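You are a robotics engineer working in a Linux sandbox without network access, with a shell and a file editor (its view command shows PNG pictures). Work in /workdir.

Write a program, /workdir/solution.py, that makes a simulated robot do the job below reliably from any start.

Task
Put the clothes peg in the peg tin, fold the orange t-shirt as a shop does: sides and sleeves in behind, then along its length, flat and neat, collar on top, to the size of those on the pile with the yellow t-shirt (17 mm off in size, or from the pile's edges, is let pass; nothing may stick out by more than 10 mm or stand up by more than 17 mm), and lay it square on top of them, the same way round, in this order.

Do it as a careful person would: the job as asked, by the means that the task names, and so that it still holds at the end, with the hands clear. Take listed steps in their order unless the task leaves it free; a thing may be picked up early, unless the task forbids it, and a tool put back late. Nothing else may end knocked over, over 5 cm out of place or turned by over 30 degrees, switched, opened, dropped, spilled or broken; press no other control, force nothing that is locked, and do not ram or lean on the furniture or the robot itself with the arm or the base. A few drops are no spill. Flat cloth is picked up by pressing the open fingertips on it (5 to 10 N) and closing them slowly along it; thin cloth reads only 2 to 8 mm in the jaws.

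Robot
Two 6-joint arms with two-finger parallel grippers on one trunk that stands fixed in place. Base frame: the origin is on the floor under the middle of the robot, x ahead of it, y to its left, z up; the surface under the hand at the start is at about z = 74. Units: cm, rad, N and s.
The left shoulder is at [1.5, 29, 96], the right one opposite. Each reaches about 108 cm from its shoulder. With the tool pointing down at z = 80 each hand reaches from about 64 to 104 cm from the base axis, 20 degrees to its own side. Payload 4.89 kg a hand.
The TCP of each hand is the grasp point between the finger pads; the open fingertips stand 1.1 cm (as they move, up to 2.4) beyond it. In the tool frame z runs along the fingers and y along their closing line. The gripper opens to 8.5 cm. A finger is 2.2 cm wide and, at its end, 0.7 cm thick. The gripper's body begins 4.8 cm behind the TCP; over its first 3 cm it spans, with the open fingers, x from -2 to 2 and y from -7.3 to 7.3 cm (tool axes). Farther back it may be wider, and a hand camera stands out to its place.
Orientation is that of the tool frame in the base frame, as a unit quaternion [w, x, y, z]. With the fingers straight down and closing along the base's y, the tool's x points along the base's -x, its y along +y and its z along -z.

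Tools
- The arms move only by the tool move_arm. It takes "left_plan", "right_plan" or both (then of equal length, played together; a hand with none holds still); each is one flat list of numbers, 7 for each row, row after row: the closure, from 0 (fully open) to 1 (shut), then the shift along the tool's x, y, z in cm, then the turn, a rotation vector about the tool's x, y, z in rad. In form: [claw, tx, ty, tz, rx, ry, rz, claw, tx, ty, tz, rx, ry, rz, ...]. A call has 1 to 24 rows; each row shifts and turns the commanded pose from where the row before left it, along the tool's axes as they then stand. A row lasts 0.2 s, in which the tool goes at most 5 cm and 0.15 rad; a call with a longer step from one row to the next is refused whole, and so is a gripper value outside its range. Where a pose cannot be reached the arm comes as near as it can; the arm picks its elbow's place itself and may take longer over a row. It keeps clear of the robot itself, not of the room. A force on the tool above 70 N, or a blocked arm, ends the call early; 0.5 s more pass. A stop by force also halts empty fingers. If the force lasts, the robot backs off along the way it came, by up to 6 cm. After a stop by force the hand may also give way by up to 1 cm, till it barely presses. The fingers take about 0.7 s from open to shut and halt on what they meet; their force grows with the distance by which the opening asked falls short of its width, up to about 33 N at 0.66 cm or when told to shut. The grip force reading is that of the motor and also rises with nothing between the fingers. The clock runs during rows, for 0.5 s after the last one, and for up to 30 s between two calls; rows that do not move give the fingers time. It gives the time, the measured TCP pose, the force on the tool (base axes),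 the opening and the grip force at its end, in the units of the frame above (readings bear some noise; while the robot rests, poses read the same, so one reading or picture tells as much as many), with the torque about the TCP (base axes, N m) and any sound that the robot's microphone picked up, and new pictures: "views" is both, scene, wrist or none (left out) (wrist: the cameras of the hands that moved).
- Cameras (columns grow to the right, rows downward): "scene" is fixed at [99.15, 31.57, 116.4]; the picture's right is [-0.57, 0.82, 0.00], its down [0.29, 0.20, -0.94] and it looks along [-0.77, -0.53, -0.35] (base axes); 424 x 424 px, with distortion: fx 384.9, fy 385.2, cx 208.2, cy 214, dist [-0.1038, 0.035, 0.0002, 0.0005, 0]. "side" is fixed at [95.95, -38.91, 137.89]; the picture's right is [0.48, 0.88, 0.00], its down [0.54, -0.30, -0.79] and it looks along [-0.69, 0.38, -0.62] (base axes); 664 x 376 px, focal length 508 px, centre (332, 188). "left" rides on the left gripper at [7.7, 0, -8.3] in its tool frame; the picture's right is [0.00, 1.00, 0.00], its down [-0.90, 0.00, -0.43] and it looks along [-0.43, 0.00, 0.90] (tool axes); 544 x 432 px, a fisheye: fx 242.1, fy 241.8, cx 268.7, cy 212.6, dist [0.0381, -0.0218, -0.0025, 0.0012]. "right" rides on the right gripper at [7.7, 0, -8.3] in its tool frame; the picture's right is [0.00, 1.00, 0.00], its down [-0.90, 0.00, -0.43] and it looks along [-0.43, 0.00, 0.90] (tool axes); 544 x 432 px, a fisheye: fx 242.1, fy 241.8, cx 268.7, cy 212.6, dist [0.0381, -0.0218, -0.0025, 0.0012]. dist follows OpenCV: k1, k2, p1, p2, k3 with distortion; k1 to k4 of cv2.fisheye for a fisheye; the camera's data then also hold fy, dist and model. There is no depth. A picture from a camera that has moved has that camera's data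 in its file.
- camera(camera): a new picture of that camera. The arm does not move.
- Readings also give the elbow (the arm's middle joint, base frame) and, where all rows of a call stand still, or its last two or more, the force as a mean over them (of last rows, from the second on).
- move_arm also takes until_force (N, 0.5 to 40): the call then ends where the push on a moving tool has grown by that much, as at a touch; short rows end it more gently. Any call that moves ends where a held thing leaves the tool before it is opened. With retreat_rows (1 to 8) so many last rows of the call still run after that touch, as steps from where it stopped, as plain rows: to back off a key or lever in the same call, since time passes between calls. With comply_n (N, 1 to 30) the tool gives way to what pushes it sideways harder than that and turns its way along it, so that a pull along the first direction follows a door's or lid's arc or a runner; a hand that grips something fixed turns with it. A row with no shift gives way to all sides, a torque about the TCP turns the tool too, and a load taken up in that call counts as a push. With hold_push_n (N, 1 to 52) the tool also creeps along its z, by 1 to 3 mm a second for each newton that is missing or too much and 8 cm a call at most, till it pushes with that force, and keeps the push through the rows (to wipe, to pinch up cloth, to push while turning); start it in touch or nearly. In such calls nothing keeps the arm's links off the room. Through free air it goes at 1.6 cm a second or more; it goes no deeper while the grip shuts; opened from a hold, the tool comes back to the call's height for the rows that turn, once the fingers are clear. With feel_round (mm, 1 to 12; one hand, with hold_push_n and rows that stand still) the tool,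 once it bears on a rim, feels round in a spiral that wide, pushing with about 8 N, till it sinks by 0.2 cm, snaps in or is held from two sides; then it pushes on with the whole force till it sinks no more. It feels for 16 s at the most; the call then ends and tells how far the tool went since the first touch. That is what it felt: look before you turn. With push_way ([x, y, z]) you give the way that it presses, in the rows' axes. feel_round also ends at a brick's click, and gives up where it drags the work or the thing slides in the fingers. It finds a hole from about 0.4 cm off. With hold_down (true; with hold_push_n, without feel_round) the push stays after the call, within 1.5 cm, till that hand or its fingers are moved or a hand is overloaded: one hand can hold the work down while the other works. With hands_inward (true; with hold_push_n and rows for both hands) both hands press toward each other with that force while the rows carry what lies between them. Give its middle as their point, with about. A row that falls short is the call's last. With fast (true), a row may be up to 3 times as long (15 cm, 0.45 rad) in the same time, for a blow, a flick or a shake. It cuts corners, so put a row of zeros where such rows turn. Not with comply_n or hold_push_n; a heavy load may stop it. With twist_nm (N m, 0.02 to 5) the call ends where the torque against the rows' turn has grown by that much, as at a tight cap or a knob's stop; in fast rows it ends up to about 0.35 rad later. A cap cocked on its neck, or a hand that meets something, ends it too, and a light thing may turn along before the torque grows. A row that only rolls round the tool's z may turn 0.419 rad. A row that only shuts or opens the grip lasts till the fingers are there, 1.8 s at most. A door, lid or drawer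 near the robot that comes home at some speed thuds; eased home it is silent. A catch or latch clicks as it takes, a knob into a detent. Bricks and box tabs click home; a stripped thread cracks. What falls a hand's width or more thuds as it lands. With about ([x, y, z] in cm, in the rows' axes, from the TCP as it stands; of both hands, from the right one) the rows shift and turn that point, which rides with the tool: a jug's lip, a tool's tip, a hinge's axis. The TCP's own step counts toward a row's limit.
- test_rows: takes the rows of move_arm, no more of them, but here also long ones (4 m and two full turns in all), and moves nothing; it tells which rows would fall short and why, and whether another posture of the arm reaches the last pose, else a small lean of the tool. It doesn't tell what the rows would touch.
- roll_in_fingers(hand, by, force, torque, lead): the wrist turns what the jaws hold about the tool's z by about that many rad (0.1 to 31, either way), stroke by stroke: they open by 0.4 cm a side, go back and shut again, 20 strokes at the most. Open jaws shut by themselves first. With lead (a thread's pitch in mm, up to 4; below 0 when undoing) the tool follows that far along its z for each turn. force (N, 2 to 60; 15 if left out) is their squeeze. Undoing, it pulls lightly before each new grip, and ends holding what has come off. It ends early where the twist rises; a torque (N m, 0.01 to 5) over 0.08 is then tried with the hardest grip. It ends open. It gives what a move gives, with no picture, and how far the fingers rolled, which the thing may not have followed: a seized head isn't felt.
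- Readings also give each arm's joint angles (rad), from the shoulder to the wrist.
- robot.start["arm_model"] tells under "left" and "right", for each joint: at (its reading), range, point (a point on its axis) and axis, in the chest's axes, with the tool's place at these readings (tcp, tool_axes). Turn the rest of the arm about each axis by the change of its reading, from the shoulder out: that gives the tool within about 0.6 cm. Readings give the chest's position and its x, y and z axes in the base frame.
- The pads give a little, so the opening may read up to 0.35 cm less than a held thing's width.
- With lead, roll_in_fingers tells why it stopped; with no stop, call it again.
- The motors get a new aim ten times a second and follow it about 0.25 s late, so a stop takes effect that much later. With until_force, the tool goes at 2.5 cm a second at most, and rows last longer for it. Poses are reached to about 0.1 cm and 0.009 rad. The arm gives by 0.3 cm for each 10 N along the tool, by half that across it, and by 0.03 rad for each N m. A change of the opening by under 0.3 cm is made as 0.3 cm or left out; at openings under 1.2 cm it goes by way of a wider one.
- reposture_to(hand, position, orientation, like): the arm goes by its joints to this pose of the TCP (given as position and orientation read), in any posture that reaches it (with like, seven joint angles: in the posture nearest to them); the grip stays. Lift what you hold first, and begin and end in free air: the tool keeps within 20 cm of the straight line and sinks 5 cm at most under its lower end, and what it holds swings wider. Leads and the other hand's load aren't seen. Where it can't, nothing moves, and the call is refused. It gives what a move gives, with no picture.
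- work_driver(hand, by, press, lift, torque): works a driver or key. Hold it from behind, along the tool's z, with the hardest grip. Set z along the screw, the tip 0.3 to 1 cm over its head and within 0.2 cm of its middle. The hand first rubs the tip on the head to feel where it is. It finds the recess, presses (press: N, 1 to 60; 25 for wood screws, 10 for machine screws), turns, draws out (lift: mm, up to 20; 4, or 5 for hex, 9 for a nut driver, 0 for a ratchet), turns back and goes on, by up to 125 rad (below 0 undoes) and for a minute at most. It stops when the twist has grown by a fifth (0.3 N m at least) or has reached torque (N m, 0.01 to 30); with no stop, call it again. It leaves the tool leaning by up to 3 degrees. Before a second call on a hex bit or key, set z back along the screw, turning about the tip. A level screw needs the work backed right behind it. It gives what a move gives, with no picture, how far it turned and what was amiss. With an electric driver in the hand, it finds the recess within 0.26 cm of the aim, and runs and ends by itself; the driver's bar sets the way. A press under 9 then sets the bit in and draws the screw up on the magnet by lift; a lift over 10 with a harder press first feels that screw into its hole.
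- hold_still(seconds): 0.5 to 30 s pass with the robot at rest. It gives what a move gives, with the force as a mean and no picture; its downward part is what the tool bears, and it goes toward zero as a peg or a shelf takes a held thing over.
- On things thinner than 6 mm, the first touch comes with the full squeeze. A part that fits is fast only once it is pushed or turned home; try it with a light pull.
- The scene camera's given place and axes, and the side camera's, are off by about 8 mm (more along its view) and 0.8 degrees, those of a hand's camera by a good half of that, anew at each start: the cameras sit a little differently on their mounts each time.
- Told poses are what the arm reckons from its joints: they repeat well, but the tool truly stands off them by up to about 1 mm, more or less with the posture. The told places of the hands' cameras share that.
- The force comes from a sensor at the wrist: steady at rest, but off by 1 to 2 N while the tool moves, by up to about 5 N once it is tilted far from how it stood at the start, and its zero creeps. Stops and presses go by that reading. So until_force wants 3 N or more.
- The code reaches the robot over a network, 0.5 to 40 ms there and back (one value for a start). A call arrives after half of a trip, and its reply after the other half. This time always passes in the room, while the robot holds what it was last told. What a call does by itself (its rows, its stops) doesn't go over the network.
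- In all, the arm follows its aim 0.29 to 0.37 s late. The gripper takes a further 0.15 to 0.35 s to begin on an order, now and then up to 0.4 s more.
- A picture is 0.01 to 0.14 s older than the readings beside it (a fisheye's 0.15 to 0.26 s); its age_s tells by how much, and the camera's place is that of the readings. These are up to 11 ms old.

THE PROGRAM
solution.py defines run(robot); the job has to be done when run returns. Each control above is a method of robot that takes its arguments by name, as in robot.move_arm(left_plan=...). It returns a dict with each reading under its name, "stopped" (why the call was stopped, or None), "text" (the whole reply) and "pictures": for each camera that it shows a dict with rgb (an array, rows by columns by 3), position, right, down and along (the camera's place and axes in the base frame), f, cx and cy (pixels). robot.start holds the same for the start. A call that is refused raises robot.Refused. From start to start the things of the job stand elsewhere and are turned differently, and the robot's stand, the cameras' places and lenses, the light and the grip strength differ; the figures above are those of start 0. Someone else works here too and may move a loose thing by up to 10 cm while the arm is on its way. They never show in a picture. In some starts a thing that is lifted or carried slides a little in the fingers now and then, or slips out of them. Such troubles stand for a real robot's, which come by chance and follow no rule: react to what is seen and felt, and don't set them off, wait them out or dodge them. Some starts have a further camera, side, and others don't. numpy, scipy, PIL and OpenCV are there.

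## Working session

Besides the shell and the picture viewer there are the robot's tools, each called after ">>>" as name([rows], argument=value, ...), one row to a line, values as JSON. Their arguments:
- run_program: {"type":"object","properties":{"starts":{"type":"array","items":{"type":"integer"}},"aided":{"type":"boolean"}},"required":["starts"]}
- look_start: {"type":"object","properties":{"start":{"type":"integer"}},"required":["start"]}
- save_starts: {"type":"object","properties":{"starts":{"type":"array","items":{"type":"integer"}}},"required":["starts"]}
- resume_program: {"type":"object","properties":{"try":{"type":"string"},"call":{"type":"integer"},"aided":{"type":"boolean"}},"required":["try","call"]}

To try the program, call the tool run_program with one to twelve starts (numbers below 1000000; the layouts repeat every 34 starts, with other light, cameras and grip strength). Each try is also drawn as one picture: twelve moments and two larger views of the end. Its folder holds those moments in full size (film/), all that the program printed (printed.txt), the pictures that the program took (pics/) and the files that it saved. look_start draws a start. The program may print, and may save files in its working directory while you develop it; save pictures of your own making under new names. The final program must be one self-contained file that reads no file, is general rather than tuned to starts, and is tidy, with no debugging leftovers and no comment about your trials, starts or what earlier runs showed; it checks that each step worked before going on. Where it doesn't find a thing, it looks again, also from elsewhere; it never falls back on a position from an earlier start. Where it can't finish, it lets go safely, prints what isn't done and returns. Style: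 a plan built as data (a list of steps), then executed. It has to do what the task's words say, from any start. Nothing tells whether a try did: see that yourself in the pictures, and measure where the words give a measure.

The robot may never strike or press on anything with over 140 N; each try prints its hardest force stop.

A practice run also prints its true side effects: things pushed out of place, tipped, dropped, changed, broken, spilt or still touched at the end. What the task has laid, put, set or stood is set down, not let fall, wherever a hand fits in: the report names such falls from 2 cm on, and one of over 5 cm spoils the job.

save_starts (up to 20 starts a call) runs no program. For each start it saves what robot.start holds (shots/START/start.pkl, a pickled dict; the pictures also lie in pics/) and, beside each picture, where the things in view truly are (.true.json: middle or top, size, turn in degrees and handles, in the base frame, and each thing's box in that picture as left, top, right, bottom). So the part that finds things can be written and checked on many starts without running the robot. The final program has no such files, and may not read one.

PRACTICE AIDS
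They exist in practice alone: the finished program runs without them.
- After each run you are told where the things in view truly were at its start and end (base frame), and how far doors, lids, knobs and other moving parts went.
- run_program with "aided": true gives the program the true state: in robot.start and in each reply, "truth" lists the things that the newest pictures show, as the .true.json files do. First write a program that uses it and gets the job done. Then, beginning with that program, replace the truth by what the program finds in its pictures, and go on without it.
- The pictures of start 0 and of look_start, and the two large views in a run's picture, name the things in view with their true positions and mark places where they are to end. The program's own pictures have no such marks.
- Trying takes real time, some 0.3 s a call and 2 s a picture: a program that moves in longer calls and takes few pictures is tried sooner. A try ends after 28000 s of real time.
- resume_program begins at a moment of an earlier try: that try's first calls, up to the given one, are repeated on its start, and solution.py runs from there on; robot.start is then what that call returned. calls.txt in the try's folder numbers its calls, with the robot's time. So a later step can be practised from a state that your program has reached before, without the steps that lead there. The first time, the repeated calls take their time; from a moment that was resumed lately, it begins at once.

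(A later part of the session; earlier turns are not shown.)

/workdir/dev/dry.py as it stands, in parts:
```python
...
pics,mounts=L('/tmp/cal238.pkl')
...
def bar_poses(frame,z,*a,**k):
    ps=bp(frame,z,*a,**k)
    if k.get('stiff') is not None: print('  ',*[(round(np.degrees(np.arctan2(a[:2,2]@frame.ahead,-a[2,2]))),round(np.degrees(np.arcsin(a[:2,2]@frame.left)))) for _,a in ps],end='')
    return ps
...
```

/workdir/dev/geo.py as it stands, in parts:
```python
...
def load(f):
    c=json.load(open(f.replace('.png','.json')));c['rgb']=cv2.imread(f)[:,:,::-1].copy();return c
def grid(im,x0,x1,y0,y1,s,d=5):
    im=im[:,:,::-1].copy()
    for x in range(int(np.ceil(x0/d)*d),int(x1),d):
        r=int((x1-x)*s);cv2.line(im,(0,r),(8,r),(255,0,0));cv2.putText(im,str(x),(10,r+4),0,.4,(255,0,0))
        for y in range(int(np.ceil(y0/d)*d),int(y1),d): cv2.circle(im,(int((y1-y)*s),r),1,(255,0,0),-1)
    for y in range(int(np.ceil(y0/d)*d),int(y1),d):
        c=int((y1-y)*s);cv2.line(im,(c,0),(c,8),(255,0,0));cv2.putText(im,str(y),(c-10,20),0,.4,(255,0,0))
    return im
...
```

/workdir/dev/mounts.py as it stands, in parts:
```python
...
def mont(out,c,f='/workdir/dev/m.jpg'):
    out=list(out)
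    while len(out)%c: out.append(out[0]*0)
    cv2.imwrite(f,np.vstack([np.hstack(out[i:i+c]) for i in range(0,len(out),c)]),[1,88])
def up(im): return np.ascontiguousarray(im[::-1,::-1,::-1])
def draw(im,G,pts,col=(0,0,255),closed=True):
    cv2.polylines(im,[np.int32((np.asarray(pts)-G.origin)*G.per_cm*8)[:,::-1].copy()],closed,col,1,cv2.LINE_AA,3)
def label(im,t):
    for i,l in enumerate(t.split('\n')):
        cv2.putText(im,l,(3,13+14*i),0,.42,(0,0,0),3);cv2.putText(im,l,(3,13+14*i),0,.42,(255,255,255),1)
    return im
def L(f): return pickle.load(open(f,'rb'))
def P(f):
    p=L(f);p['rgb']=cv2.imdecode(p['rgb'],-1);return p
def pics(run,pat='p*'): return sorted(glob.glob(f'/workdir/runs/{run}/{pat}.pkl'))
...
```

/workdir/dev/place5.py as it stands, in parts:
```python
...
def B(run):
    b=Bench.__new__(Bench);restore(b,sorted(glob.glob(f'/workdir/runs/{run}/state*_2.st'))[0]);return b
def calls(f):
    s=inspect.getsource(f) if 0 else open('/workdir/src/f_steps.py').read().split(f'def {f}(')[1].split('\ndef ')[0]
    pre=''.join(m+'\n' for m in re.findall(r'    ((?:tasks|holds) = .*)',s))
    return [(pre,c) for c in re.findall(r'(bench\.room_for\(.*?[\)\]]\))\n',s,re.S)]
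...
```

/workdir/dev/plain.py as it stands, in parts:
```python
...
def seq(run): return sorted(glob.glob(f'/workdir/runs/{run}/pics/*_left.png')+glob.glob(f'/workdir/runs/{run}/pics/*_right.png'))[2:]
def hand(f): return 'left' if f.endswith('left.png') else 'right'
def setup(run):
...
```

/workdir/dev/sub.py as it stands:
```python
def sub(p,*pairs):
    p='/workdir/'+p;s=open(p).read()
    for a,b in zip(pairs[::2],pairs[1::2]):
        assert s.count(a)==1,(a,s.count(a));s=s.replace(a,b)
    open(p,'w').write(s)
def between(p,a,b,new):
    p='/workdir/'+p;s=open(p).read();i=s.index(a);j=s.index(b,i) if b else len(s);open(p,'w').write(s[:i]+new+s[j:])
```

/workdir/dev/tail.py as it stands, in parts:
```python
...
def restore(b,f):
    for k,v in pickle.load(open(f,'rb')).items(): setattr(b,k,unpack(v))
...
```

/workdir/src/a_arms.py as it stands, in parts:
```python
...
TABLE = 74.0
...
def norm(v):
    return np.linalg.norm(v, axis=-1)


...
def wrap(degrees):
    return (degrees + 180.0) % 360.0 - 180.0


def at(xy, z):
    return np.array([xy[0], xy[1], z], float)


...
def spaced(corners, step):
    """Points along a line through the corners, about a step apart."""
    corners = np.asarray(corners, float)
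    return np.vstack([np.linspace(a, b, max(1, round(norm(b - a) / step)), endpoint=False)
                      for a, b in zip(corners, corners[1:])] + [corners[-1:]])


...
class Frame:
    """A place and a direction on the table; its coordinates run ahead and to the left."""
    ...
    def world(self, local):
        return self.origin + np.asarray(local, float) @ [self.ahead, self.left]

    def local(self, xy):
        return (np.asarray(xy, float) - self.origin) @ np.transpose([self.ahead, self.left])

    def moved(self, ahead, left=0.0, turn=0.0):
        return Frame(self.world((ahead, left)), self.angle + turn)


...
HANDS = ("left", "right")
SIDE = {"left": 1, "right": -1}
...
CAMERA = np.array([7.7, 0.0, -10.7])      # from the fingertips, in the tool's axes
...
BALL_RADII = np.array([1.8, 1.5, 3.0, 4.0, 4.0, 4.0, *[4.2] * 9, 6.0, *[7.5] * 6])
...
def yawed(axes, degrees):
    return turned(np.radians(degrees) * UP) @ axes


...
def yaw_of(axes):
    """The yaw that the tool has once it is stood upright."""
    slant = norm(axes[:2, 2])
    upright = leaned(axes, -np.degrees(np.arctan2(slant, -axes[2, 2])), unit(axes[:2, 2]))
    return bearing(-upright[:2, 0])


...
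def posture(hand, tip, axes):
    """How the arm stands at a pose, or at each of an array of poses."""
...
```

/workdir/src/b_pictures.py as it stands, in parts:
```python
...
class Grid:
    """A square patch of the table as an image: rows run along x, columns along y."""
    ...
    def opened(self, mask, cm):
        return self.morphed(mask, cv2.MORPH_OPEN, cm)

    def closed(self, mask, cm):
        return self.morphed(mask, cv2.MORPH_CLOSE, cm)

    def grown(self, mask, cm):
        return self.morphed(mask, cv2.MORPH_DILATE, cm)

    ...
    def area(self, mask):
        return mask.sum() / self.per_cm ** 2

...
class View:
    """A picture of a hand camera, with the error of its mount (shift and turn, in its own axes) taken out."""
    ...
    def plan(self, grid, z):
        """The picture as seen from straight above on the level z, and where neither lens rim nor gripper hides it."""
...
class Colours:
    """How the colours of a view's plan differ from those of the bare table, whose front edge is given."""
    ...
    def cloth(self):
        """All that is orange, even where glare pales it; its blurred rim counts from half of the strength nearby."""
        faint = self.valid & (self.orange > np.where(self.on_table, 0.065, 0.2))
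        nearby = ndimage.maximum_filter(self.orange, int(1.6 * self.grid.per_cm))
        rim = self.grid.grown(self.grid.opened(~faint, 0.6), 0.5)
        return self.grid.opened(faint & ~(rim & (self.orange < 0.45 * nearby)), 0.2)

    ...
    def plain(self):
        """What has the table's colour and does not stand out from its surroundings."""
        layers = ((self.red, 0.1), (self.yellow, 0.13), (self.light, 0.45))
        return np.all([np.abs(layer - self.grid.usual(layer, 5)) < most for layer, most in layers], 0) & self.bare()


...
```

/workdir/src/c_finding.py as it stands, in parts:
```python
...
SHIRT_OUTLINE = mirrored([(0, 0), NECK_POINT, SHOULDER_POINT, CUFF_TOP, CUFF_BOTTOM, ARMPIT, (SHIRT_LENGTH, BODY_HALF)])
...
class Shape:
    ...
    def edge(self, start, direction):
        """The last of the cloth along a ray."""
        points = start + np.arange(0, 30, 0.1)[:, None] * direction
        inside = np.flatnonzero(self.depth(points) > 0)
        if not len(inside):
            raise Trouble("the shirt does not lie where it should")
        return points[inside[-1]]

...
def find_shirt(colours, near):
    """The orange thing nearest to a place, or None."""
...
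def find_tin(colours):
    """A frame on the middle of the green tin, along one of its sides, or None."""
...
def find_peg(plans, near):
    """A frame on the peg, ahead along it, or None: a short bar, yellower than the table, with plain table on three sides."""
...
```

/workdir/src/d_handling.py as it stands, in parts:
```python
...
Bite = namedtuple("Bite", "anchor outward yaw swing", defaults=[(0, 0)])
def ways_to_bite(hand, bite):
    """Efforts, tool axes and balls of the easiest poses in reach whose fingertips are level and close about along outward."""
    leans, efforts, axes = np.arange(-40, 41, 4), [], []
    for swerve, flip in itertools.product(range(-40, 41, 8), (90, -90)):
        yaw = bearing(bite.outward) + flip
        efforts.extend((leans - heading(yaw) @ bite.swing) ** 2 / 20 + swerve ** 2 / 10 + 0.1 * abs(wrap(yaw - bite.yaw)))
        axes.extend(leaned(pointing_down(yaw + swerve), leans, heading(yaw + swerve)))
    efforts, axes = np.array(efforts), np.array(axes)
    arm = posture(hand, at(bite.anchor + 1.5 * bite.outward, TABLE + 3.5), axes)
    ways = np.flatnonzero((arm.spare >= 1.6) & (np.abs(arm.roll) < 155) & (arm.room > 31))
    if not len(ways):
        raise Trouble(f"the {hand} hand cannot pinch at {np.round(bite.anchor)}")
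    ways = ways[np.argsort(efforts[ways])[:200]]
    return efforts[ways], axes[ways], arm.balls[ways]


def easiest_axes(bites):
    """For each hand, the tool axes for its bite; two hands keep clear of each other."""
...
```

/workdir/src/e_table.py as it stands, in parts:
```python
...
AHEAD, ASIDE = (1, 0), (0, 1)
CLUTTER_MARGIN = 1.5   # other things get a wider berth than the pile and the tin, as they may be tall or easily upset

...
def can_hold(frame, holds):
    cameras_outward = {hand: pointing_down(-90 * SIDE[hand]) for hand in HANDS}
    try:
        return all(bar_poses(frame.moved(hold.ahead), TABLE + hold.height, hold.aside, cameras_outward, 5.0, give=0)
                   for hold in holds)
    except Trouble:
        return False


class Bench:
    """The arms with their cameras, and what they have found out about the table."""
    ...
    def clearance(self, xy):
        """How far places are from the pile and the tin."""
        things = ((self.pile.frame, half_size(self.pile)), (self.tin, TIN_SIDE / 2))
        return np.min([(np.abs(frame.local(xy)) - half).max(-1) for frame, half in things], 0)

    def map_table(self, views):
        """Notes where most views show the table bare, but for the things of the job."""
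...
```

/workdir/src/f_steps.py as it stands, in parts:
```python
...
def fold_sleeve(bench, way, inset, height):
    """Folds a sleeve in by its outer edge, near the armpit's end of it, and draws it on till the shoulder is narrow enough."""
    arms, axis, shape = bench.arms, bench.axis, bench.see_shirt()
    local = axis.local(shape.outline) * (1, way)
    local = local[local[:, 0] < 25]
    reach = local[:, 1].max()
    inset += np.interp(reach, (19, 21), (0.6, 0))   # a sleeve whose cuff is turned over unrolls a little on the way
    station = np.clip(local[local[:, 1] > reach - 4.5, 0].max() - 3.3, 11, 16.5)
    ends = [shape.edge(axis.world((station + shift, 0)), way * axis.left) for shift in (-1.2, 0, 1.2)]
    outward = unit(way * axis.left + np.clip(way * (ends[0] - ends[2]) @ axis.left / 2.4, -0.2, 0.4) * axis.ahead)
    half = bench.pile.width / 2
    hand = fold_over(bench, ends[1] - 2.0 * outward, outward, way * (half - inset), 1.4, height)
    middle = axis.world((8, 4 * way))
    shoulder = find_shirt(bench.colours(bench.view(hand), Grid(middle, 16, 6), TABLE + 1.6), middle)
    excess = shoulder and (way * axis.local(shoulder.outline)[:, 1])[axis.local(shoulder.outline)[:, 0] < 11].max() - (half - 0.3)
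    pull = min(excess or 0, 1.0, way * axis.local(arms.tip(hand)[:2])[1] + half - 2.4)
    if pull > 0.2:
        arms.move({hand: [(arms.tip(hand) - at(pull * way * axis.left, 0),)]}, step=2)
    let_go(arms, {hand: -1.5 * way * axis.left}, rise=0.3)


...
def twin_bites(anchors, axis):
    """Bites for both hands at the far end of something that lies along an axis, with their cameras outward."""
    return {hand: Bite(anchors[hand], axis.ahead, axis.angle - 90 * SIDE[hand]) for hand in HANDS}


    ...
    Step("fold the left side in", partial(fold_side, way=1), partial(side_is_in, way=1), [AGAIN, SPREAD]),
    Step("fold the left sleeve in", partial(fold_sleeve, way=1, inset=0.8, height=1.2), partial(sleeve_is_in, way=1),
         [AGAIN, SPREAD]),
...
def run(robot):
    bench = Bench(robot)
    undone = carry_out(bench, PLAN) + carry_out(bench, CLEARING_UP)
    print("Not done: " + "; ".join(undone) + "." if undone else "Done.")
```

View /workdir/dev/m.jpg

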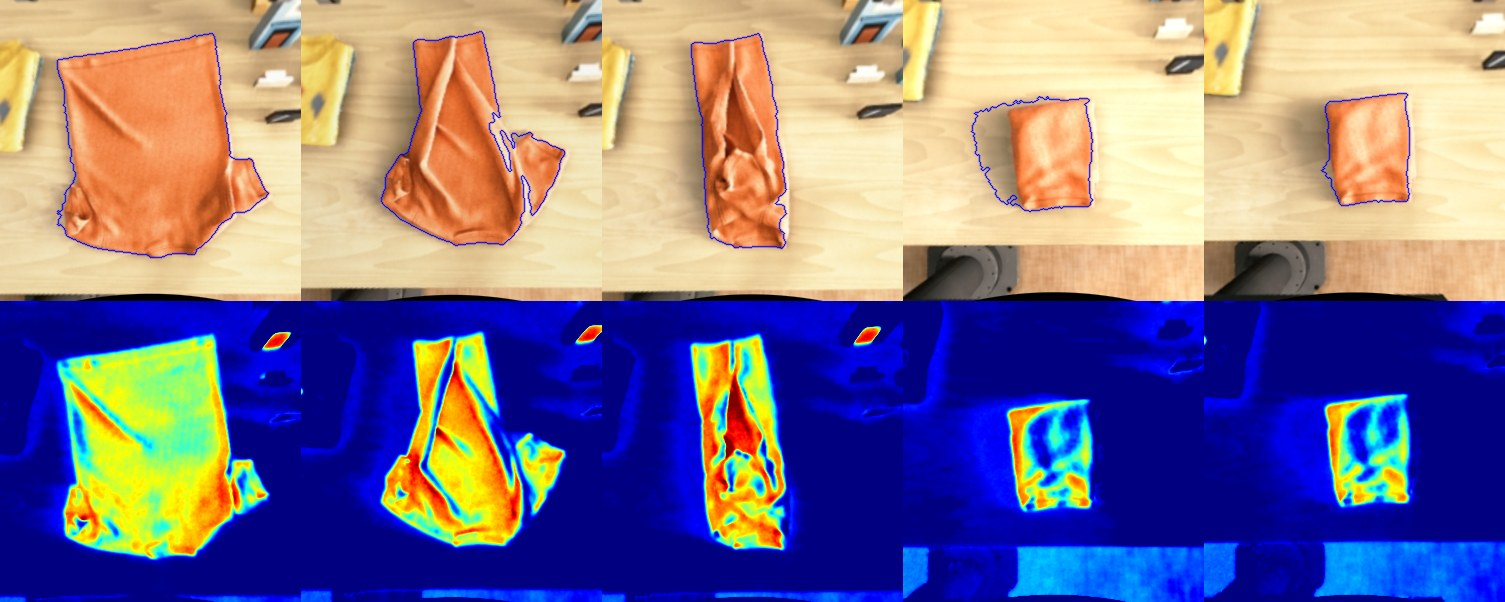

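```bash
cd /workdir; cat dev/place6.py; cat > dev/shadow.py <<'E'
exec(open('/workdir/dev/plain.py').read().split("def one")[0])
old=Colours.cloth
def new(self):
    least = np.interp(self.red + self.light, (-0.12, -0.04), (0.14, 0.065))
    faint = self.valid & (self.orange > np.where(self.on_table, least, 0.2))
    nearby = ndimage.maximum_filter(self.orange, int(1.6 * self.grid.per_cm))
    rim = self.grid.grown(self.grid.opened(~faint, 0.6), 0.5)
    return self.grid.opened(faint & ~(rim & (self.orange < 0.45 * nearby)), 0.2)
def cmp(v,e,near,z,name):
    G=Grid(near,32,5);c=Colours(v,e,G,z)
    Colours.cloth=old;a=find_shirt(c,near);Colours.cloth=new;b=find_shirt(c,near)
    if a is None or b is None: return (0 if a is b else 999),None
    d=G.area(G.opened(a.mask^b.mask,0.2))
    if d<1.5: return d,None
    im=v.plan(G,z)[0].copy();draw(im,G,a.outline,(0,0,255));draw(im,G,b.outline,(0,255,0))
    return d,label(up(im),f'{name} {d:.0f}')
def go(run):
    o=[]
    if run.startswith('057'):
        M,e,p=setup(run)
        for f in seq(run)[8:]:
            v=View(load(f),M[hand(f)])
            if v.position[2]>121: o.append(cmp(v,e,v.position[:2]+(7,0),75,run[-3:]+' '+os.path.basename(f)[:3]))
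    else:
        for f in pics(run):
            try: p=P(f)
            except Exception: continue
            v=View(p,p['mount'])
            if v.position[2]>121 and p.get('axis'):
                o.append(cmp(v,Frame(v.position[:2]-(60,0),0) if 'edge' not in p else Frame(*p['edge']),np.array(p['shirt']),75,run[:3]+run[-4:]+' '+os.path.basename(f)[:4]))
    return o
runs=[os.path.basename(r) for b in sys.argv[1:] for r in sorted(glob.glob(f'/workdir/runs/{b}_start*'))]
with Pool(2) as pool: o=sum(pool.map(go,runs),[])
print(len(o),np.round(sorted(d for d,_ in o)[::-1][:30]))
o=sorted([x for x in o if x[1] is not None],key=lambda x:-x[0])[:20]
mont([x[1] for x in o],5)
E
python - <<'E'
exec(open('/workdir/dev/mounts.py').read())
p=L(pics('056_start669')[-1]);print(p.keys())
E
time python dev/shadow.py 057 056 055 054
```

```text
exec(open('/workdir/dev/place5.py').read().split('out=[]')[0])
runs={}
for r in sorted(glob.glob('/workdir/runs/05[0-5]_*')):
    if glob.glob(r+'/state*_2.st'): runs[int(r.split('start')[1])%34]=r.split('/')[-1]
out=[];half=int(sys.argv[1])
def boxd(P,c,h): return norm(np.maximum(np.abs(P-c)-h,0)).min()
for Lx in sorted(runs)[half::2]:
    run=runs[Lx];bench=b=B(run);s1=Bench.__new__(Bench);restore(s1,glob.glob(f'/workdir/runs/{run}/state*_1.st')[0])
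    views=[View(P(f),b.mounts[f[-5]=='l' and 'left' or 'right']) for f in pics(run)[2:8]];T=L(pics(run)[8])['truth']
    g=Grid(b.edge.world((25,-10)),50,3);im=np.zeros((g.size,g.size,3),np.float32);n=0
    for v in views:
        a,ok=v.plan(g,74);w=(ok/(1+(norm(g.places-v.position[:2])/20)**4))[...,None];im+=a*w;n=n+w
    im=im/(n+1e-9);txt=[];Fs=[]
    for CLUTTER_MARGIN in (0.01,float(sys.argv[2])):
        s1.map_table(views);b.free=s1.free
        for k,(pre,c) in enumerate(calls('stretch_out')+calls('lay_by_hem')):
            exec(pre)
            try: F=eval(c)
            except Trouble: txt.append('X');continue
            Fs.append(F)
            if k<2: txt.append(f'{F.origin.round()}{F.angle:.0f}');continue
            O=F.world(spaced(SHIRT_OUTLINE,1));tv=np.array(T['miniature television']['centre'][:2]);fp=tv+(15.7,2)
            txt.append(f'{F.origin.round()}{F.angle:.0f} tv{boxd(O,tv,(.7,3.4)):.1f} fp{boxd(O,fp,(1.5,4.2)):.1f} pile{b.clearance(O).min():.1f} e{b.edge.local(O)[:,0].min():.0f} |')
    im[b.area.sample(b.free,g.places)<.5]*=(.6,.6,1);im=np.uint8(im)
    draw(im,g,Fs[2].world(SHIRT_OUTLINE),(0,0,255));draw(im,g,Fs[-1].world(SHIRT_OUTLINE),(255,0,0))
    print('%2d'%Lx,*txt,flush=True);out.append(label(up(im),str(Lx)))
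mont(out,6,f'/workdir/dev/m{half}.jpg')
dict_keys(['position', 'right', 'down', 'along', 'f', 'cx', 'cy', 'fy', 'dist', 'model', 'age_s', 'rgb', 'truth', 'reading', 'mount', 'edge', 'shirt', 'pile', 'axis'])
353 [79. 39. 14. 12. 11. 10.  8.  8.  8.  7.  4.  3.  3.  3.  1.  0.  0.  0.  0.  0.  0.  0.  0.  0.  0.  0.  0.  0.  0.  0.]
real	0m16.256s
user	0m28.720s
sys	0m2.053s
```

View /workdir/dev/m.jpg

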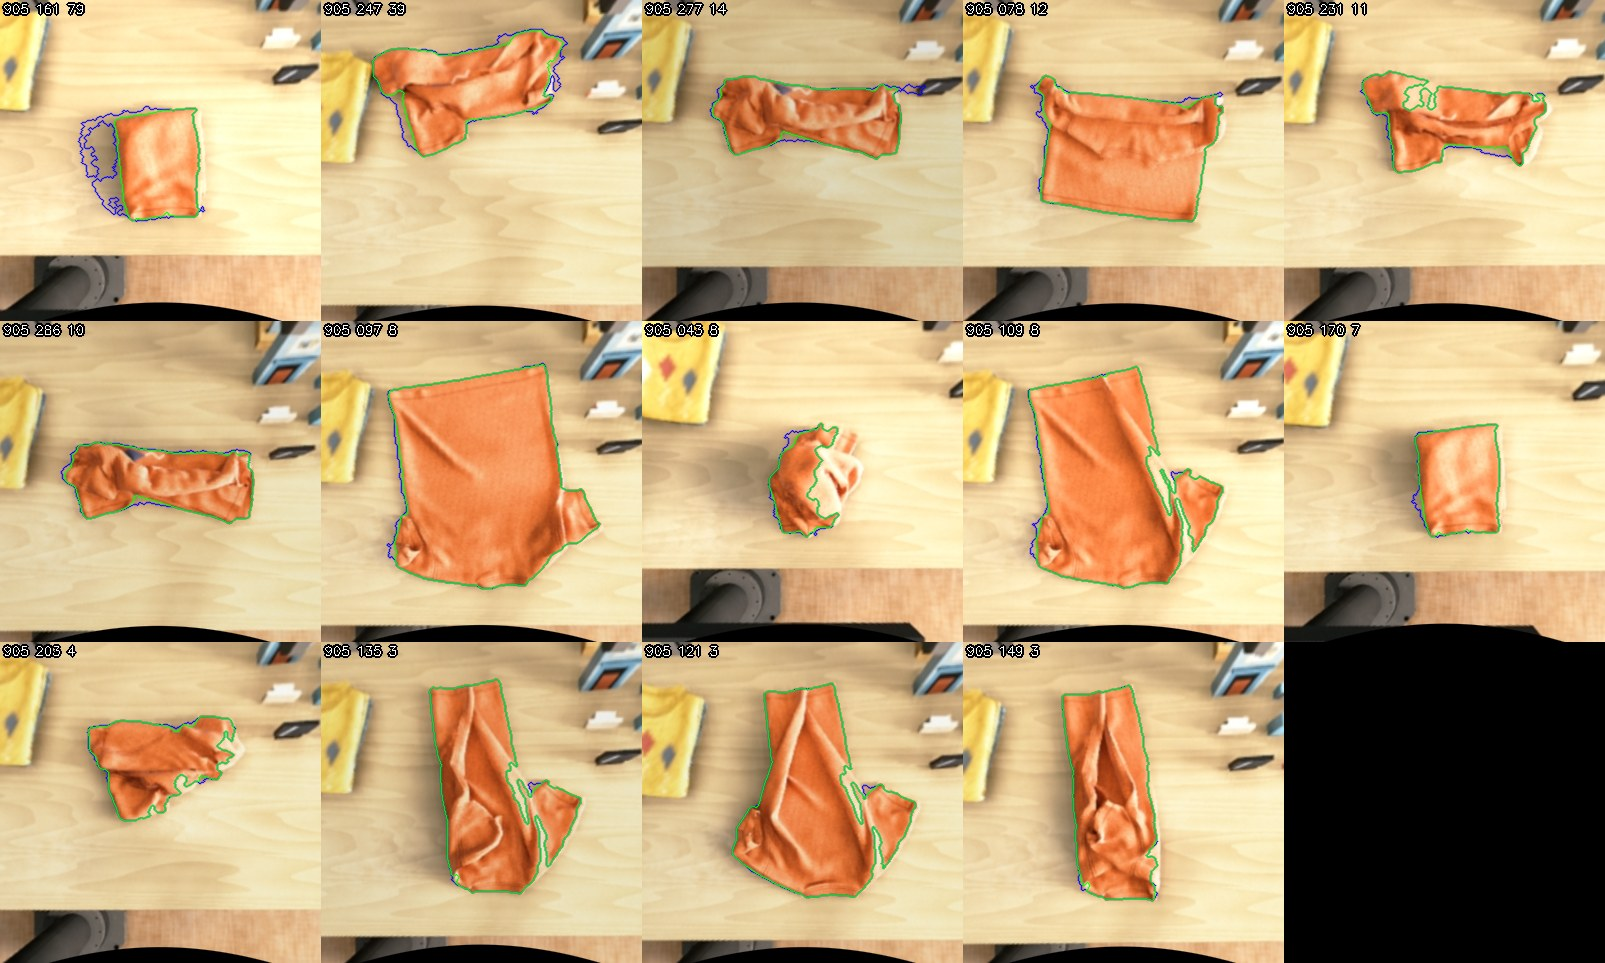

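```bash
cd /workdir; python - <<'E'
exec(open('dev/sub.py').read())
sub('src/b_pictures.py','''        """All that is orange, even where glare pales it; its blurred rim counts from half of the strength nearby."""
        faint = self.valid & (self.orange > np.where(self.on_table, 0.065, 0.2))
''','''        """All that is orange, even where glare pales it; its blurred rim counts from half of the strength nearby."""
        least = np.interp(self.red + self.light, (-0.12, -0.04), (0.14, 0.065))   # what is pale and dark is a shadow
        faint = self.valid & (self.orange > np.where(self.on_table, least, 0.2))
''')
E
cat dev/place5.py | head -30
cat > dev/reach7.py <<'E'
exec(open('/workdir/dev/place5.py').read().split('out=[]')[0])
runs={}
for r in sorted(glob.glob('/workdir/runs/05[0-6]_*')):
    if glob.glob(r+'/state*_2.st'): runs[int(r.split('start')[1])%34]=r.split('/')[-1]
def lean(a): return np.degrees(np.arccos(-a[2,2]))
def one(Lx):
    global bench
    run=runs[Lx];bench=b=B(run);s1=Bench.__new__(Bench);restore(s1,glob.glob(f'/workdir/runs/{run}/state*_1.st')[0])
    views=[View(P(f),b.mounts[f[-5]=='l' and 'left' or 'right']) for f in pics(run)[2:8]]
    s1.map_table(views);b.free=s1.free;b.clutter=s1.clutter
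    pre,c=calls('lay_by_hem')[0];exec(pre,globals());F=eval(c);t=f'{Lx:2d} {F.origin.round()} {F.angle:.0f} e{b.edge.origin[0]:.0f}: '
    for st,asd in((41,5.3),(42.5,4.6),(18,6.3)):
        try:
            ax=easiest_axes(twin_bites({h:F.world((st,SIDE[h]*asd)) for h in HANDS},F));t+=' | '+' '.join(f'{lean(a):.0f}/{(a@CAMERA)[2]:.1f}' for a in ax.values())
        except Trouble as x: t+=' | X'
    return t
from multiprocessing import Pool
with Pool(2) as pool: print('\n'.join(pool.map(one,[int(a) for a in sys.argv[1:]] or sorted(runs))))
E
time python dev/reach7.py
```

```text
exec(open('/workdir/dev/mounts.py').read());import re,inspect
exec(open('/workdir/dev/tail.py').read().split('def pack')[1].join(['def pack','']).split('RUN=run')[0])
class Stop(Exception): pass
def B(run):
    b=Bench.__new__(Bench);restore(b,sorted(glob.glob(f'/workdir/runs/{run}/state*_2.st'))[0]);return b
def calls(f):
    s=inspect.getsource(f) if 0 else open('/workdir/src/f_steps.py').read().split(f'def {f}(')[1].split('\ndef ')[0]
    pre=''.join(m+'\n' for m in re.findall(r'    ((?:tasks|holds) = .*)',s))
    return [(pre,c) for c in re.findall(r'(bench\.room_for\(.*?[\)\]]\))\n',s,re.S)]
out=[]
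for run in sys.argv[1:]:
    bench=b=B(run);g=Grid(b.edge.world((25,-10)),50,3);im=np.zeros((g.size,g.size,3),np.float32);n=0
    for f in pics(run)[2:8]:
        p=P(f);v=View(p,b.mounts[f[-5]=='l' and 'left' or 'right']);a,ok=v.plan(g,74);w=(ok/(1+(norm(g.places-v.position[:2])/20)**4))[...,None];im+=a*w;n=n+w
    im=im/(n+1e-9);im[b.area.sample(b.free,g.places)<.5]*=(.6,.6,1);im=np.uint8(im);txt=[];t0=time.time()
    for (pre,c),col,o in zip(calls('stretch_out')+calls('lay_by_hem'),((0,160,0),(0,0,255),(255,0,0)),([(-4, 13), (10, 14), (25, 12), (45, 4)],[(0, 17), (16, 17), (22, 24), (28, 23), (39, 19)],None)):
        exec(pre)
        try: F=eval(c)
        except Trouble: txt.append('X');continue
        draw(im,g,F.world(SHIRT_OUTLINE if o is None else mirrored(o)),col);txt.append(f'{F.origin.round()}{F.angle:.0f}')
    e=[]
    for a,s in((41,5.5),(18,6.5)):
        try: ax=easiest_axes(twin_bites({h:F.world((a,s*SIDE[h])) for h in HANDS},F));e.append([(round(wrap(yaw_of(ax[h])-F.angle+90*SIDE[h])),round(np.degrees(np.arccos(min(1,-ax[h][2,2]))))) for h in HANDS])
        except Trouble as t: e.append('X')
    print(int(run[9:])%34,*txt,e,round(time.time()-t0,1))
    out.append(label(up(im),f'{int(run[9:])%34} E{b.edge.origin[0]:.1f}'))
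mont(out,min(6,len(out)))multiprocessing.pool.RemoteTraceback: 
"""
Traceback (most recent call last):
  File "/workdir/dev/reach7.py", line 11, in one
    pre,c=calls('lay_by_hem')[0];exec(pre,globals());F=eval(c);t=f'{Lx:2d} {F.origin.round()} {F.angle:.0f} e{b.edge.origin[0]:.0f}: '
                                                       ~~~~^^^
  File "<string>", line 3
    upright = np.sign(hem.left[1])
IndentationError: unexpected indent
"""

The above exception was the direct cause of the following exception:

Traceback (most recent call last):
  File "/workdir/dev/reach7.py", line 18, in <module>
    with Pool(2) as pool: print('\n'.join(pool.map(one,[int(a) for a in sys.argv[1:]] or sorted(runs))))
                                          ~~~~~~~~^^^^^^^^^^^^^^^^^^^^^^^^^^^^^^^^^^^^^^^^^^^^^^^^^^^^
  File "<string>", line 3
    upright = np.sign(hem.left[1])
IndentationError: unexpected indent

real	0m3.242s
user	0m5.117s
sys	0m0.299s
```

```bash
cd /workdir; python - <<'E'
exec(open('dev/sub.py').read())
sub('dev/reach7.py',"pre,c=calls('lay_by_hem')[0];exec(pre,globals());F=eval(c);","import textwrap;s=open('/workdir/src/f_steps.py').read().split('def lay_by_hem')[1];exec(textwrap.dedent(s[s.index('    tasks ='):s.index('    upright')]),globals());F=lay;")
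E
time python dev/reach7.py
```

```text
 0 [ 45. -38.] 20 e38:  | 20/7.4 0/10.7 | 24/6.6 0/10.7 | 0/10.7 0/10.7
 1 [ 43. -28.] 25 e28:  | 0/10.7 0/10.7 | 0/10.7 4/10.1 | 0/10.7 0/10.7
 2 [ 43. -42.] 20 e38:  | 24/6.6 0/10.7 | 28/5.8 0/10.7 | 0/10.7 0/10.7
 3 [ 38. -32.] 5 e28:  | 24/6.6 0/10.7 | 28/5.8 0/10.7 | 0/10.7 0/10.7
 4 [ 57. -41.] 30 e53:  | 32/5.0 12/12.1 | 36/4.1 16/12.4 | 8/9.5 0/10.7
 5 [ 43. -31.] 15 e33:  | 16/8.2 0/10.7 | 16/8.2 0/10.7 | 0/10.7 0/10.7
 6 [ 51. -41.] 55 e38:  | 4/10.1 4/10.1 | 4/10.1 8/9.5 | 4/10.1 8/9.5
 7 [ 47. -43.] 25 e33:  | 20/7.4 0/10.7 | 24/6.6 0/10.7 | 0/10.7 0/10.7
 8 [ 58. -30.] 34 e53:  | 24/6.6 24/12.9 | 28/5.8 24/12.9 | 0/10.7 0/10.7
 9 [ 41. -36.] 10 e33:  | 28/5.8 0/10.7 | 32/5.0 0/10.7 | 0/10.7 0/10.7
10 [ 64. -50.] 45 e58:  | 28/5.8 12/12.1 | 32/5.0 16/12.4 | 20/7.4 0/10.7
11 [ 49. -45.] 30 e33:  | 20/7.4 0/10.7 | 24/6.6 0/10.7 | 4/10.1 0/10.7
12 [ 48. -29.] 25 e28:  | 4/10.1 0/10.7 | 8/9.5 0/10.7 | 0/10.7 0/10.7
13 [ 43. -31.] 19 e33:  | 8/9.5 0/10.7 | 12/8.9 0/10.7 | 0/10.7 0/10.7
14 [ 48. -38.] 25 e43:  | 16/8.2 0/10.7 | 20/7.4 0/10.7 | 0/10.7 0/10.7
15 [ 56. -28.] 29 e53:  | 16/8.2 16/12.4 | 28/5.8 24/12.9 | 0/10.7 0/10.7
16 [ 52. -46.] 30 e48:  | 28/5.8 0/10.7 | 32/5.0 0/10.7 | 12/8.9 0/10.7
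17 [ 44. -40.] 20 e38:  | 20/7.4 0/10.7 | 24/6.6 0/10.7 | 0/10.7 0/10.7
18 [ 42. -29.] 15 e33:  | 8/9.5 0/10.7 | 12/8.9 0/10.7 | 0/10.7 0/10.7
19 [ 49. -47.] 25 e43:  | 32/5.0 0/10.7 | 40/3.2 0/10.7 | 12/8.9 0/10.7
20 [ 65. -50.] 45 e62:  | 36/4.1 16/12.4 | 36/4.1 20/12.7 | 24/6.6 0/10.7
21 [ 37. -44.] 10 e28:  | 36/4.1 0/10.7 | 40/3.2 0/10.7 | 0/10.7 0/10.7
22 [ 46. -38.] 25 e28:  | 12/8.9 0/10.7 | 16/8.2 0/10.7 | 0/10.7 0/10.7
23 [ 37. -35.] 15 e28:  | 8/9.5 0/10.7 | 12/8.9 0/10.7 | 0/10.7 0/10.7
24 [ 43. -30.] 15 e28:  | 12/8.9 0/10.7 | 16/8.2 0/10.7 | 0/10.7 0/10.7
25 [53. -2.] 0 e53:  | 24/6.6 28/5.8 | 32/5.0 28/5.8 | 0/10.7 0/10.7
26 [ 53. -30.] 25 e48:  | 16/8.2 8/11.7 | 20/7.4 16/12.4 | 0/10.7 0/10.7
27 [ 49. -39.] 30 e28:  | 12/8.9 0/10.7 | 16/8.2 0/10.7 | 0/10.7 0/10.7
28 [ 50. -42.] 25 e43:  | 24/6.6 0/10.7 | 32/5.0 0/10.7 | 4/10.1 0/10.7
29 [ 47. -50.] 25 e43:  | 36/4.1 0/10.7 | 40/3.2 0/10.7 | 16/8.2 0/10.7
30 [ 37. -25.] 10 e28:  | 0/10.7 0/10.7 | 4/10.1 0/10.7 | 0/10.7 0/10.7
31 [ 70. -42.] 50 e68:  | 24/6.6 28/13.1 | 36/4.1 32/13.2 | 16/8.2 0/10.7
32 [ 65. -39.] 45 e58:  | 24/6.6 24/12.9 | 28/5.8 24/12.9 | 4/10.1 4/10.1
33 [ 44. -28.] 26 e28:  | 0/10.7 0/10.7 | 0/10.7 4/10.1 | 0/10.7 0/10.7
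real	1m2.076s
user	1m45.071s
sys	0m4.447s
```

```bash
cd /workdir; cp -r src dev/src_old9; python - <<'E'
exec(open('dev/sub.py').read())
sub('src/d_handling.py','''np.arange(-40, 41, 4), [], []''','''np.arange(-52, 53, 4), [], []''',
'''    ways = np.flatnonzero((arm.spare >= 1.6) & (np.abs(arm.roll) < 155) & (arm.room > 31))
''','''    camera_clear = (axes @ CAMERA)[:, 2] > 3
    ways = np.flatnonzero((arm.spare >= 1.6) & (np.abs(arm.roll) < 155) & (arm.room > 31) & camera_clear)
''')
sub('src/f_steps.py','(19, 21), (0.6, 0))','(19, 21), (0.85, 0))','way=1, inset=0.8','way=1, inset=1.15')
E
cat dev/dry.py | head -50
python - <<'E'
exec(open('/workdir/dev/mounts.py').read())
def lean(a): return np.degrees(np.arccos(-a[2,2]))
for axis in (Frame((69,-52),47),Frame((71,-53),44),Frame((48,-52),22),Frame((38,-47),8)):
  for st,aside in ((41,5.3),(42,4.6),(18,6.3)):
    b=twin_bites({h:axis.world((st,SIDE[h]*aside)) for h in HANDS},axis)
    try: ax=easiest_axes(b)
    except Trouble as t: print(st,aside,t);continue
    print(axis.origin,st,aside,[(round(lean(a)),round(wrap(yaw_of(a)-axis.angle)),round(float(posture(h,at(b[h].anchor,75),a).roll))) for h,a in ax.items()],'low',[round((posture(h,at(b[h].anchor,75),a).balls[:,2]-BALL_RADII).min()-74,1) for h,a in ax.items()])
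    if st>30:
        grips={h:yawed(ax[h],-axis.angle) for h in HANDS};r=st/2;t=''
        for ang in np.radians([0,30,60,90,120,150,180]):
            F=axis.moved(r+r*np.cos(ang))
            try:
                ps=bar_poses(F,75.5+.6*r*np.sin(ang),aside+.2,grips,stiff=F.left)
                t+=' | '+' '.join(f'{lean(a):.0f}/{posture(h,p,a).roll:.0f}/{(posture(h,p,a).balls[:,2]-BALL_RADII).min()-74:.1f}' for h,(p,a) in zip(HANDS,ps))+f' d{norm(ps[0][0][:2]-F.world((0,aside+.2))):.0f}'
            except Trouble as x: t+=' | X'
        print('   ',t)
E
```

```text
import os,sys
exec(open('/workdir/dev/mounts.py').read())
os.makedirs('/tmp/dry',exist_ok=True);os.chdir('/tmp/dry');os.system('rm -f log.txt *.pkl')
exec(open('/workdir/dev/tail.py').read())
from fake import Fake
pics,mounts=L('/tmp/cal238.pkl')
class F(Fake):
    k=0
    def camera(s,camera):
        own=[p for h,p in pics if h==camera];s.k+=1
        return dict(text='',stopped=None,pictures={camera:own[s.k%len(own)]},truth=None)
def shp(P,axis):
    g=Grid(axis.world((20,0)),40,5);m=np.zeros((g.size,)*2,np.uint8)
    cv2.fillPoly(m,[np.int32((axis.world(P)-g.origin)*5)[:,::-1].copy()],1);c=Colours.__new__(Colours);c.grid=g;c.edge=Frame((10,0),0);c.white_or_blue=lambda:m>1;return Shape(c,m>0)
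def attempt(f,*a):
    t=time.time()
    try: r=f(*a);print(f.__name__,'ok',r,SPY.last['clock'],round(time.time()-t,1))
    except Exception: print(f.__name__,traceback.format_exc()[-700:])
b=Bench(trace(F(0)))
attempt(survey,b);snapshot(b,1);restore(b,f'state{SPY.n:03d}_1.st')
ax=Frame((42,-15),3)
srch=b.search
b.search=lambda finder,near,what,*a:(b.look('left',near),dict(peg=b.peg).get(what[-3:],False))[1]
find_peg=lambda *p:b.peg
tin_in=lambda b,v:b.tin
attempt(put_peg_in_tin,b)
Bench.see_shirt=lambda s,z=0:(s.look('right',s.shirt,50),S)[1]
S=shp(SHIRT_OUTLINE,ax)
fs=find_shirt;find_shirt=lambda c,n:S
attempt(stretch_out,b,loose_end(S),60);attempt(stretch_out,b,Bite(S.centre,heading(-90),0),-60)
attempt(lay_by_hem,b,shp(SHIRT_OUTLINE,Frame((70,-15),180)),Frame((45,-15),180))
attempt(spread_shirt,b)
b.axis=ax
for w in(1,-1): attempt(fold_side,b,w)
for w in(1,-1): attempt(fold_sleeve,b,w,1,1.2)
S=shp(mirrored([(0,0),(-1.6,5.5),(0,8.7),(42.6,7.7)]),ax)
attempt(folded_in,b,1,range(5,40,2),2)
attempt(fold_length,b)
S=shp(mirrored([(0,0),(-1.6,5.5),(0,8.7),(20.6,8.7)]),ax)
attempt(has_pile_size,b)
b.see_pile=lambda:0
attempt(lay_on_pile,b)
S=shp(mirrored([(11,0),(11,9),(-11,9)]),b.pile.frame)
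attempt(on_pile_within,b,2)
bp=bar_poses
def bar_poses(frame,z,*a,**k):
    ps=bp(frame,z,*a,**k)
    if k.get('stiff') is not None: print('  ',*[(round(np.degrees(np.arctan2(a[:2,2]@frame.ahead,-a[2,2]))),round(np.degrees(np.arcsin(a[:2,2]@frame.left)))) for _,a in ps],end='')
    return ps
for F_ in(Frame((85,18),8),Frame((88,18),-8),Frame((89.9,26),10),Frame((91.8,34.7),-23),Frame((103.5,-7.5),34),Frame((108,11.8),21)):
[ 69. -52.] 41 5.3 [(52, 74, 154), (24, 98, 142)] low [np.float64(1.3), np.float64(2.2)]
     | 52/154/2.6 24/142/3.1 d0 | 52/155/8.7 24/143/9.2 d0 | 52/159/13.2 24/146/13.7 d0 | 52/164/14.5 24/152/14.5 d0 | 52/168/13.2 24/159/13.7 d0 | 52/172/8.7 24/164/9.2 d0 | 52/173/2.6 24/167/3.1 d1
42 4.6 the left hand cannot pinch at [ 94. -18.]
[ 69. -52.] 18 6.3 [(36, -90, -3), (0, 90, 147)] low [np.float64(1.9), np.float64(2.4)]
41 5.3 the left hand cannot pinch at [ 97. -21.]
42 4.6 the left hand cannot pinch at [ 98. -21.]
18 6.3 the left hand cannot pinch at [ 80. -36.]
41 5.3 the left hand cannot pinch at [ 84. -32.]
42 4.6 the left hand cannot pinch at [ 85. -32.]
[ 48. -52.] 18 6.3 [(20, -82, -13), (0, 90, 133)] low [np.float64(2.2), np.float64(2.4)]
41 5.3 the left hand cannot pinch at [ 78. -36.]
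42 4.6 the left hand cannot pinch at [ 79. -37.]
[ 38. -47.] 18 6.3 [(12, -90, -33), (0, 90, 123)] low [np.float64(2.4), np.float64(2.4)]
```

```bash
cd /workdir; python - <<'E'
exec(open('dev/sub.py').read())
sub('src/d_handling.py','''np.arange(-52, 53, 4), [], []''','''np.arange(-44, 45, 4), [], []''',
'''    camera_clear = (axes @ CAMERA)[:, 2] > 3
    ways = np.flatnonzero((arm.spare >= 1.6) & (np.abs(arm.roll) < 155) & (arm.room > 31) & camera_clear)
''','''    ways = np.flatnonzero((arm.spare >= 1.6) & (np.abs(arm.roll) < 155) & (arm.room > 31))
''')
sub('src/e_table.py','''    try:
        return all(bar_poses(frame.moved(hold.ahead), TABLE + hold.height, hold.aside, cameras_outward, 5.0, give=0)
                   for hold in holds)
    except Trouble:
        return False
''','''    try:
        for hold in holds:
            bar = frame.moved(hold.ahead)
            bar_poses(bar, TABLE + hold.height, hold.aside, cameras_outward, 5.0, give=0)
            for hand in HANDS if hold.closing else ():
                ways_to_bite(hand, Bite(bar.world((LAYING_ERROR, SIDE[hand] * (hold.aside - LAYING_ERROR))), bar.ahead, 0))
    except Trouble:
        return False
    return True
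''','''CLUTTER_MARGIN = 1.5 ''','''LAYING_ERROR = 2.0     # how far from its planned place the cloth may come to lie
CLUTTER_MARGIN = 1.5 ''')
E
cat > dev/reach8.py <<'E'
exec(open('/workdir/dev/plain.py').read().split("def one")[0]);import textwrap
def lean(a): return np.degrees(np.arccos(-a[2,2]))
def one(run):
    global bench,LAYING_ERROR
    M,e,p=setup(run);fs=seq(run);views=[View(load(f),M[hand(f)]) for f in fs[2:8]]
    bench=b=Bench.__new__(Bench);b.edge=e;b.pile=p;c=views[3].position[:2]
    b.shirt=find_shirt(Colours(views[3],e,Grid(c,60,2),77),c).centre
    g=Grid(e.world((25,15)),42,4)
    b.tin=next(filter(None,(find_tin(Colours(v,e,g,77)) for v in views[:4])))
    b.peg=find_peg([Colours(v,e,g,75) for v in views[:4]],(b.shirt+b.tin.origin)/2);b.map_table(views)
    s=open('/workdir/src/f_steps.py').read().split('def lay_by_hem')[1];T=run
    for LAYING_ERROR in (-6,2):
        t0=time.time();exec(textwrap.dedent(s[s.index('    tasks ='):s.index('    upright')]),globals());F=lay
        t=f' {F.origin.round()} {F.angle:.0f} e{b.edge.local(F.world(SHIRT_OUTLINE))[:,0].min():.0f} pile{b.clearance(F.world(spaced(SHIRT_OUTLINE,1))).min():.1f} {time.time()-t0:.0f}s: '
        for st,asd in((41,5.3),(42.5,4.6)):
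            try:
                ax=easiest_axes(twin_bites({h:F.world((st,SIDE[h]*asd)) for h in HANDS},F));t+=' | '+' '.join(f'{lean(a):.0f}' for a in ax.values())
            except Trouble as x: t+=' | X'
        T+=t
    return T
with Pool(2) as pool: print('\n'.join(pool.map(one,['057_start'+a for a in sys.argv[1:]])))
E
python dev/reach8.py 904 905 900 903; python dev/reach7.py 19 20 21 29 31 4 10 25
```

```text
057_start904 [ 68. -51.] 45 e-5 pile0.3 1s:  | 44 24 | X [ 65. -48.] 45 e-8 pile0.3 1s:  | 28 16 | 32 20
057_start905 [ 31. -33.] -5 e1 pile3.7 2s:  | 32 0 | 36 0 [ 31. -33.] -5 e1 pile3.7 1s:  | 32 0 | 36 0
057_start900 [ 52. -44.] 25 e0 pile2.3 1s:  | 36 0 | 44 0 [ 52. -44.] 25 e0 pile2.3 1s:  | 36 0 | 44 0
057_start903 [ 49. -46.] 25 e2 pile1.2 1s:  | 32 0 | 36 0 [ 49. -46.] 25 e2 pile1.2 1s:  | 32 0 | 36 0
19 [ 49. -47.] 25 e43:  | 32/5.0 0/10.7 | 40/3.2 0/10.7 | 12/8.9 0/10.7
20 [ 65. -50.] 45 e62:  | 36/4.1 16/12.4 | 36/4.1 20/12.7 | 24/6.6 0/10.7
21 [ 37. -44.] 10 e28:  | 36/4.1 0/10.7 | 40/3.2 0/10.7 | 0/10.7 0/10.7
29 [ 47. -50.] 25 e43:  | 36/4.1 0/10.7 | 40/3.2 0/10.7 | 16/8.2 0/10.7
31 [ 70. -42.] 50 e68:  | 24/6.6 28/13.1 | 36/4.1 32/13.2 | 16/8.2 0/10.7
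 4 [ 57. -41.] 30 e53:  | 32/5.0 12/12.1 | 36/4.1 16/12.4 | 8/9.5 0/10.7
10 [ 64. -50.] 45 e58:  | 28/5.8 12/12.1 | 32/5.0 16/12.4 | 20/7.4 0/10.7
25 [53. -2.] 0 e53:  | 24/6.6 28/5.8 | 32/5.0 28/5.8 | 0/10.7 0/10.7
```

```bash
cd /workdir; python - <<'E'
s=open('dev/shadow.py').read()
a=s.index('def new');b=s.index('def cmp')
s=s[:a]+"def new(self): return self.grid.closed(old(self),0.7)\n"+s[b:]
open('dev/shadow2.py','w').write(s)
E
python dev/shadow2.py 057 056 055 054; for r in runs/05[0-6]_*; do n=${r##*start}; [ $((n%34)) = 20 ] && echo $r && tail -3 $r/printed.txt; done
```

```text
353 [18. 17. 17. 15. 12.  6.  6.  2.  1.  1.  1.  1.  1.  1.  0.  0.  0.  0.  0.  0.  0.  0.  0.  0.  0.  0.  0.  0.  0.  0.]
runs/050_start462
Could not fold the shirt along its length: the fingers did not get the cloth.
Could not fold the shirt along its length: the left hand does not reach [ 70. -46.  81.].
Not done: fold the shirt along its length; bring the pile within reach; lay the shirt on the pile; have the shirt lie flat and square.
runs/051_start462
Could not fold the shirt along its length: the fingers did not get the cloth.
Could not fold the shirt along its length: the left hand cannot pinch at [ 93. -18.].
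Not done: fold the shirt along its length; bring the pile within reach; lay the shirt on the pile; have the shirt lie flat and square.
runs/055_start632
Not done: have the shirt lie flat and square.
x -11.9..11.7 y -10.7..12.7 size 23.6x23.4
relief [80.8, 81.4, 81.6]
```

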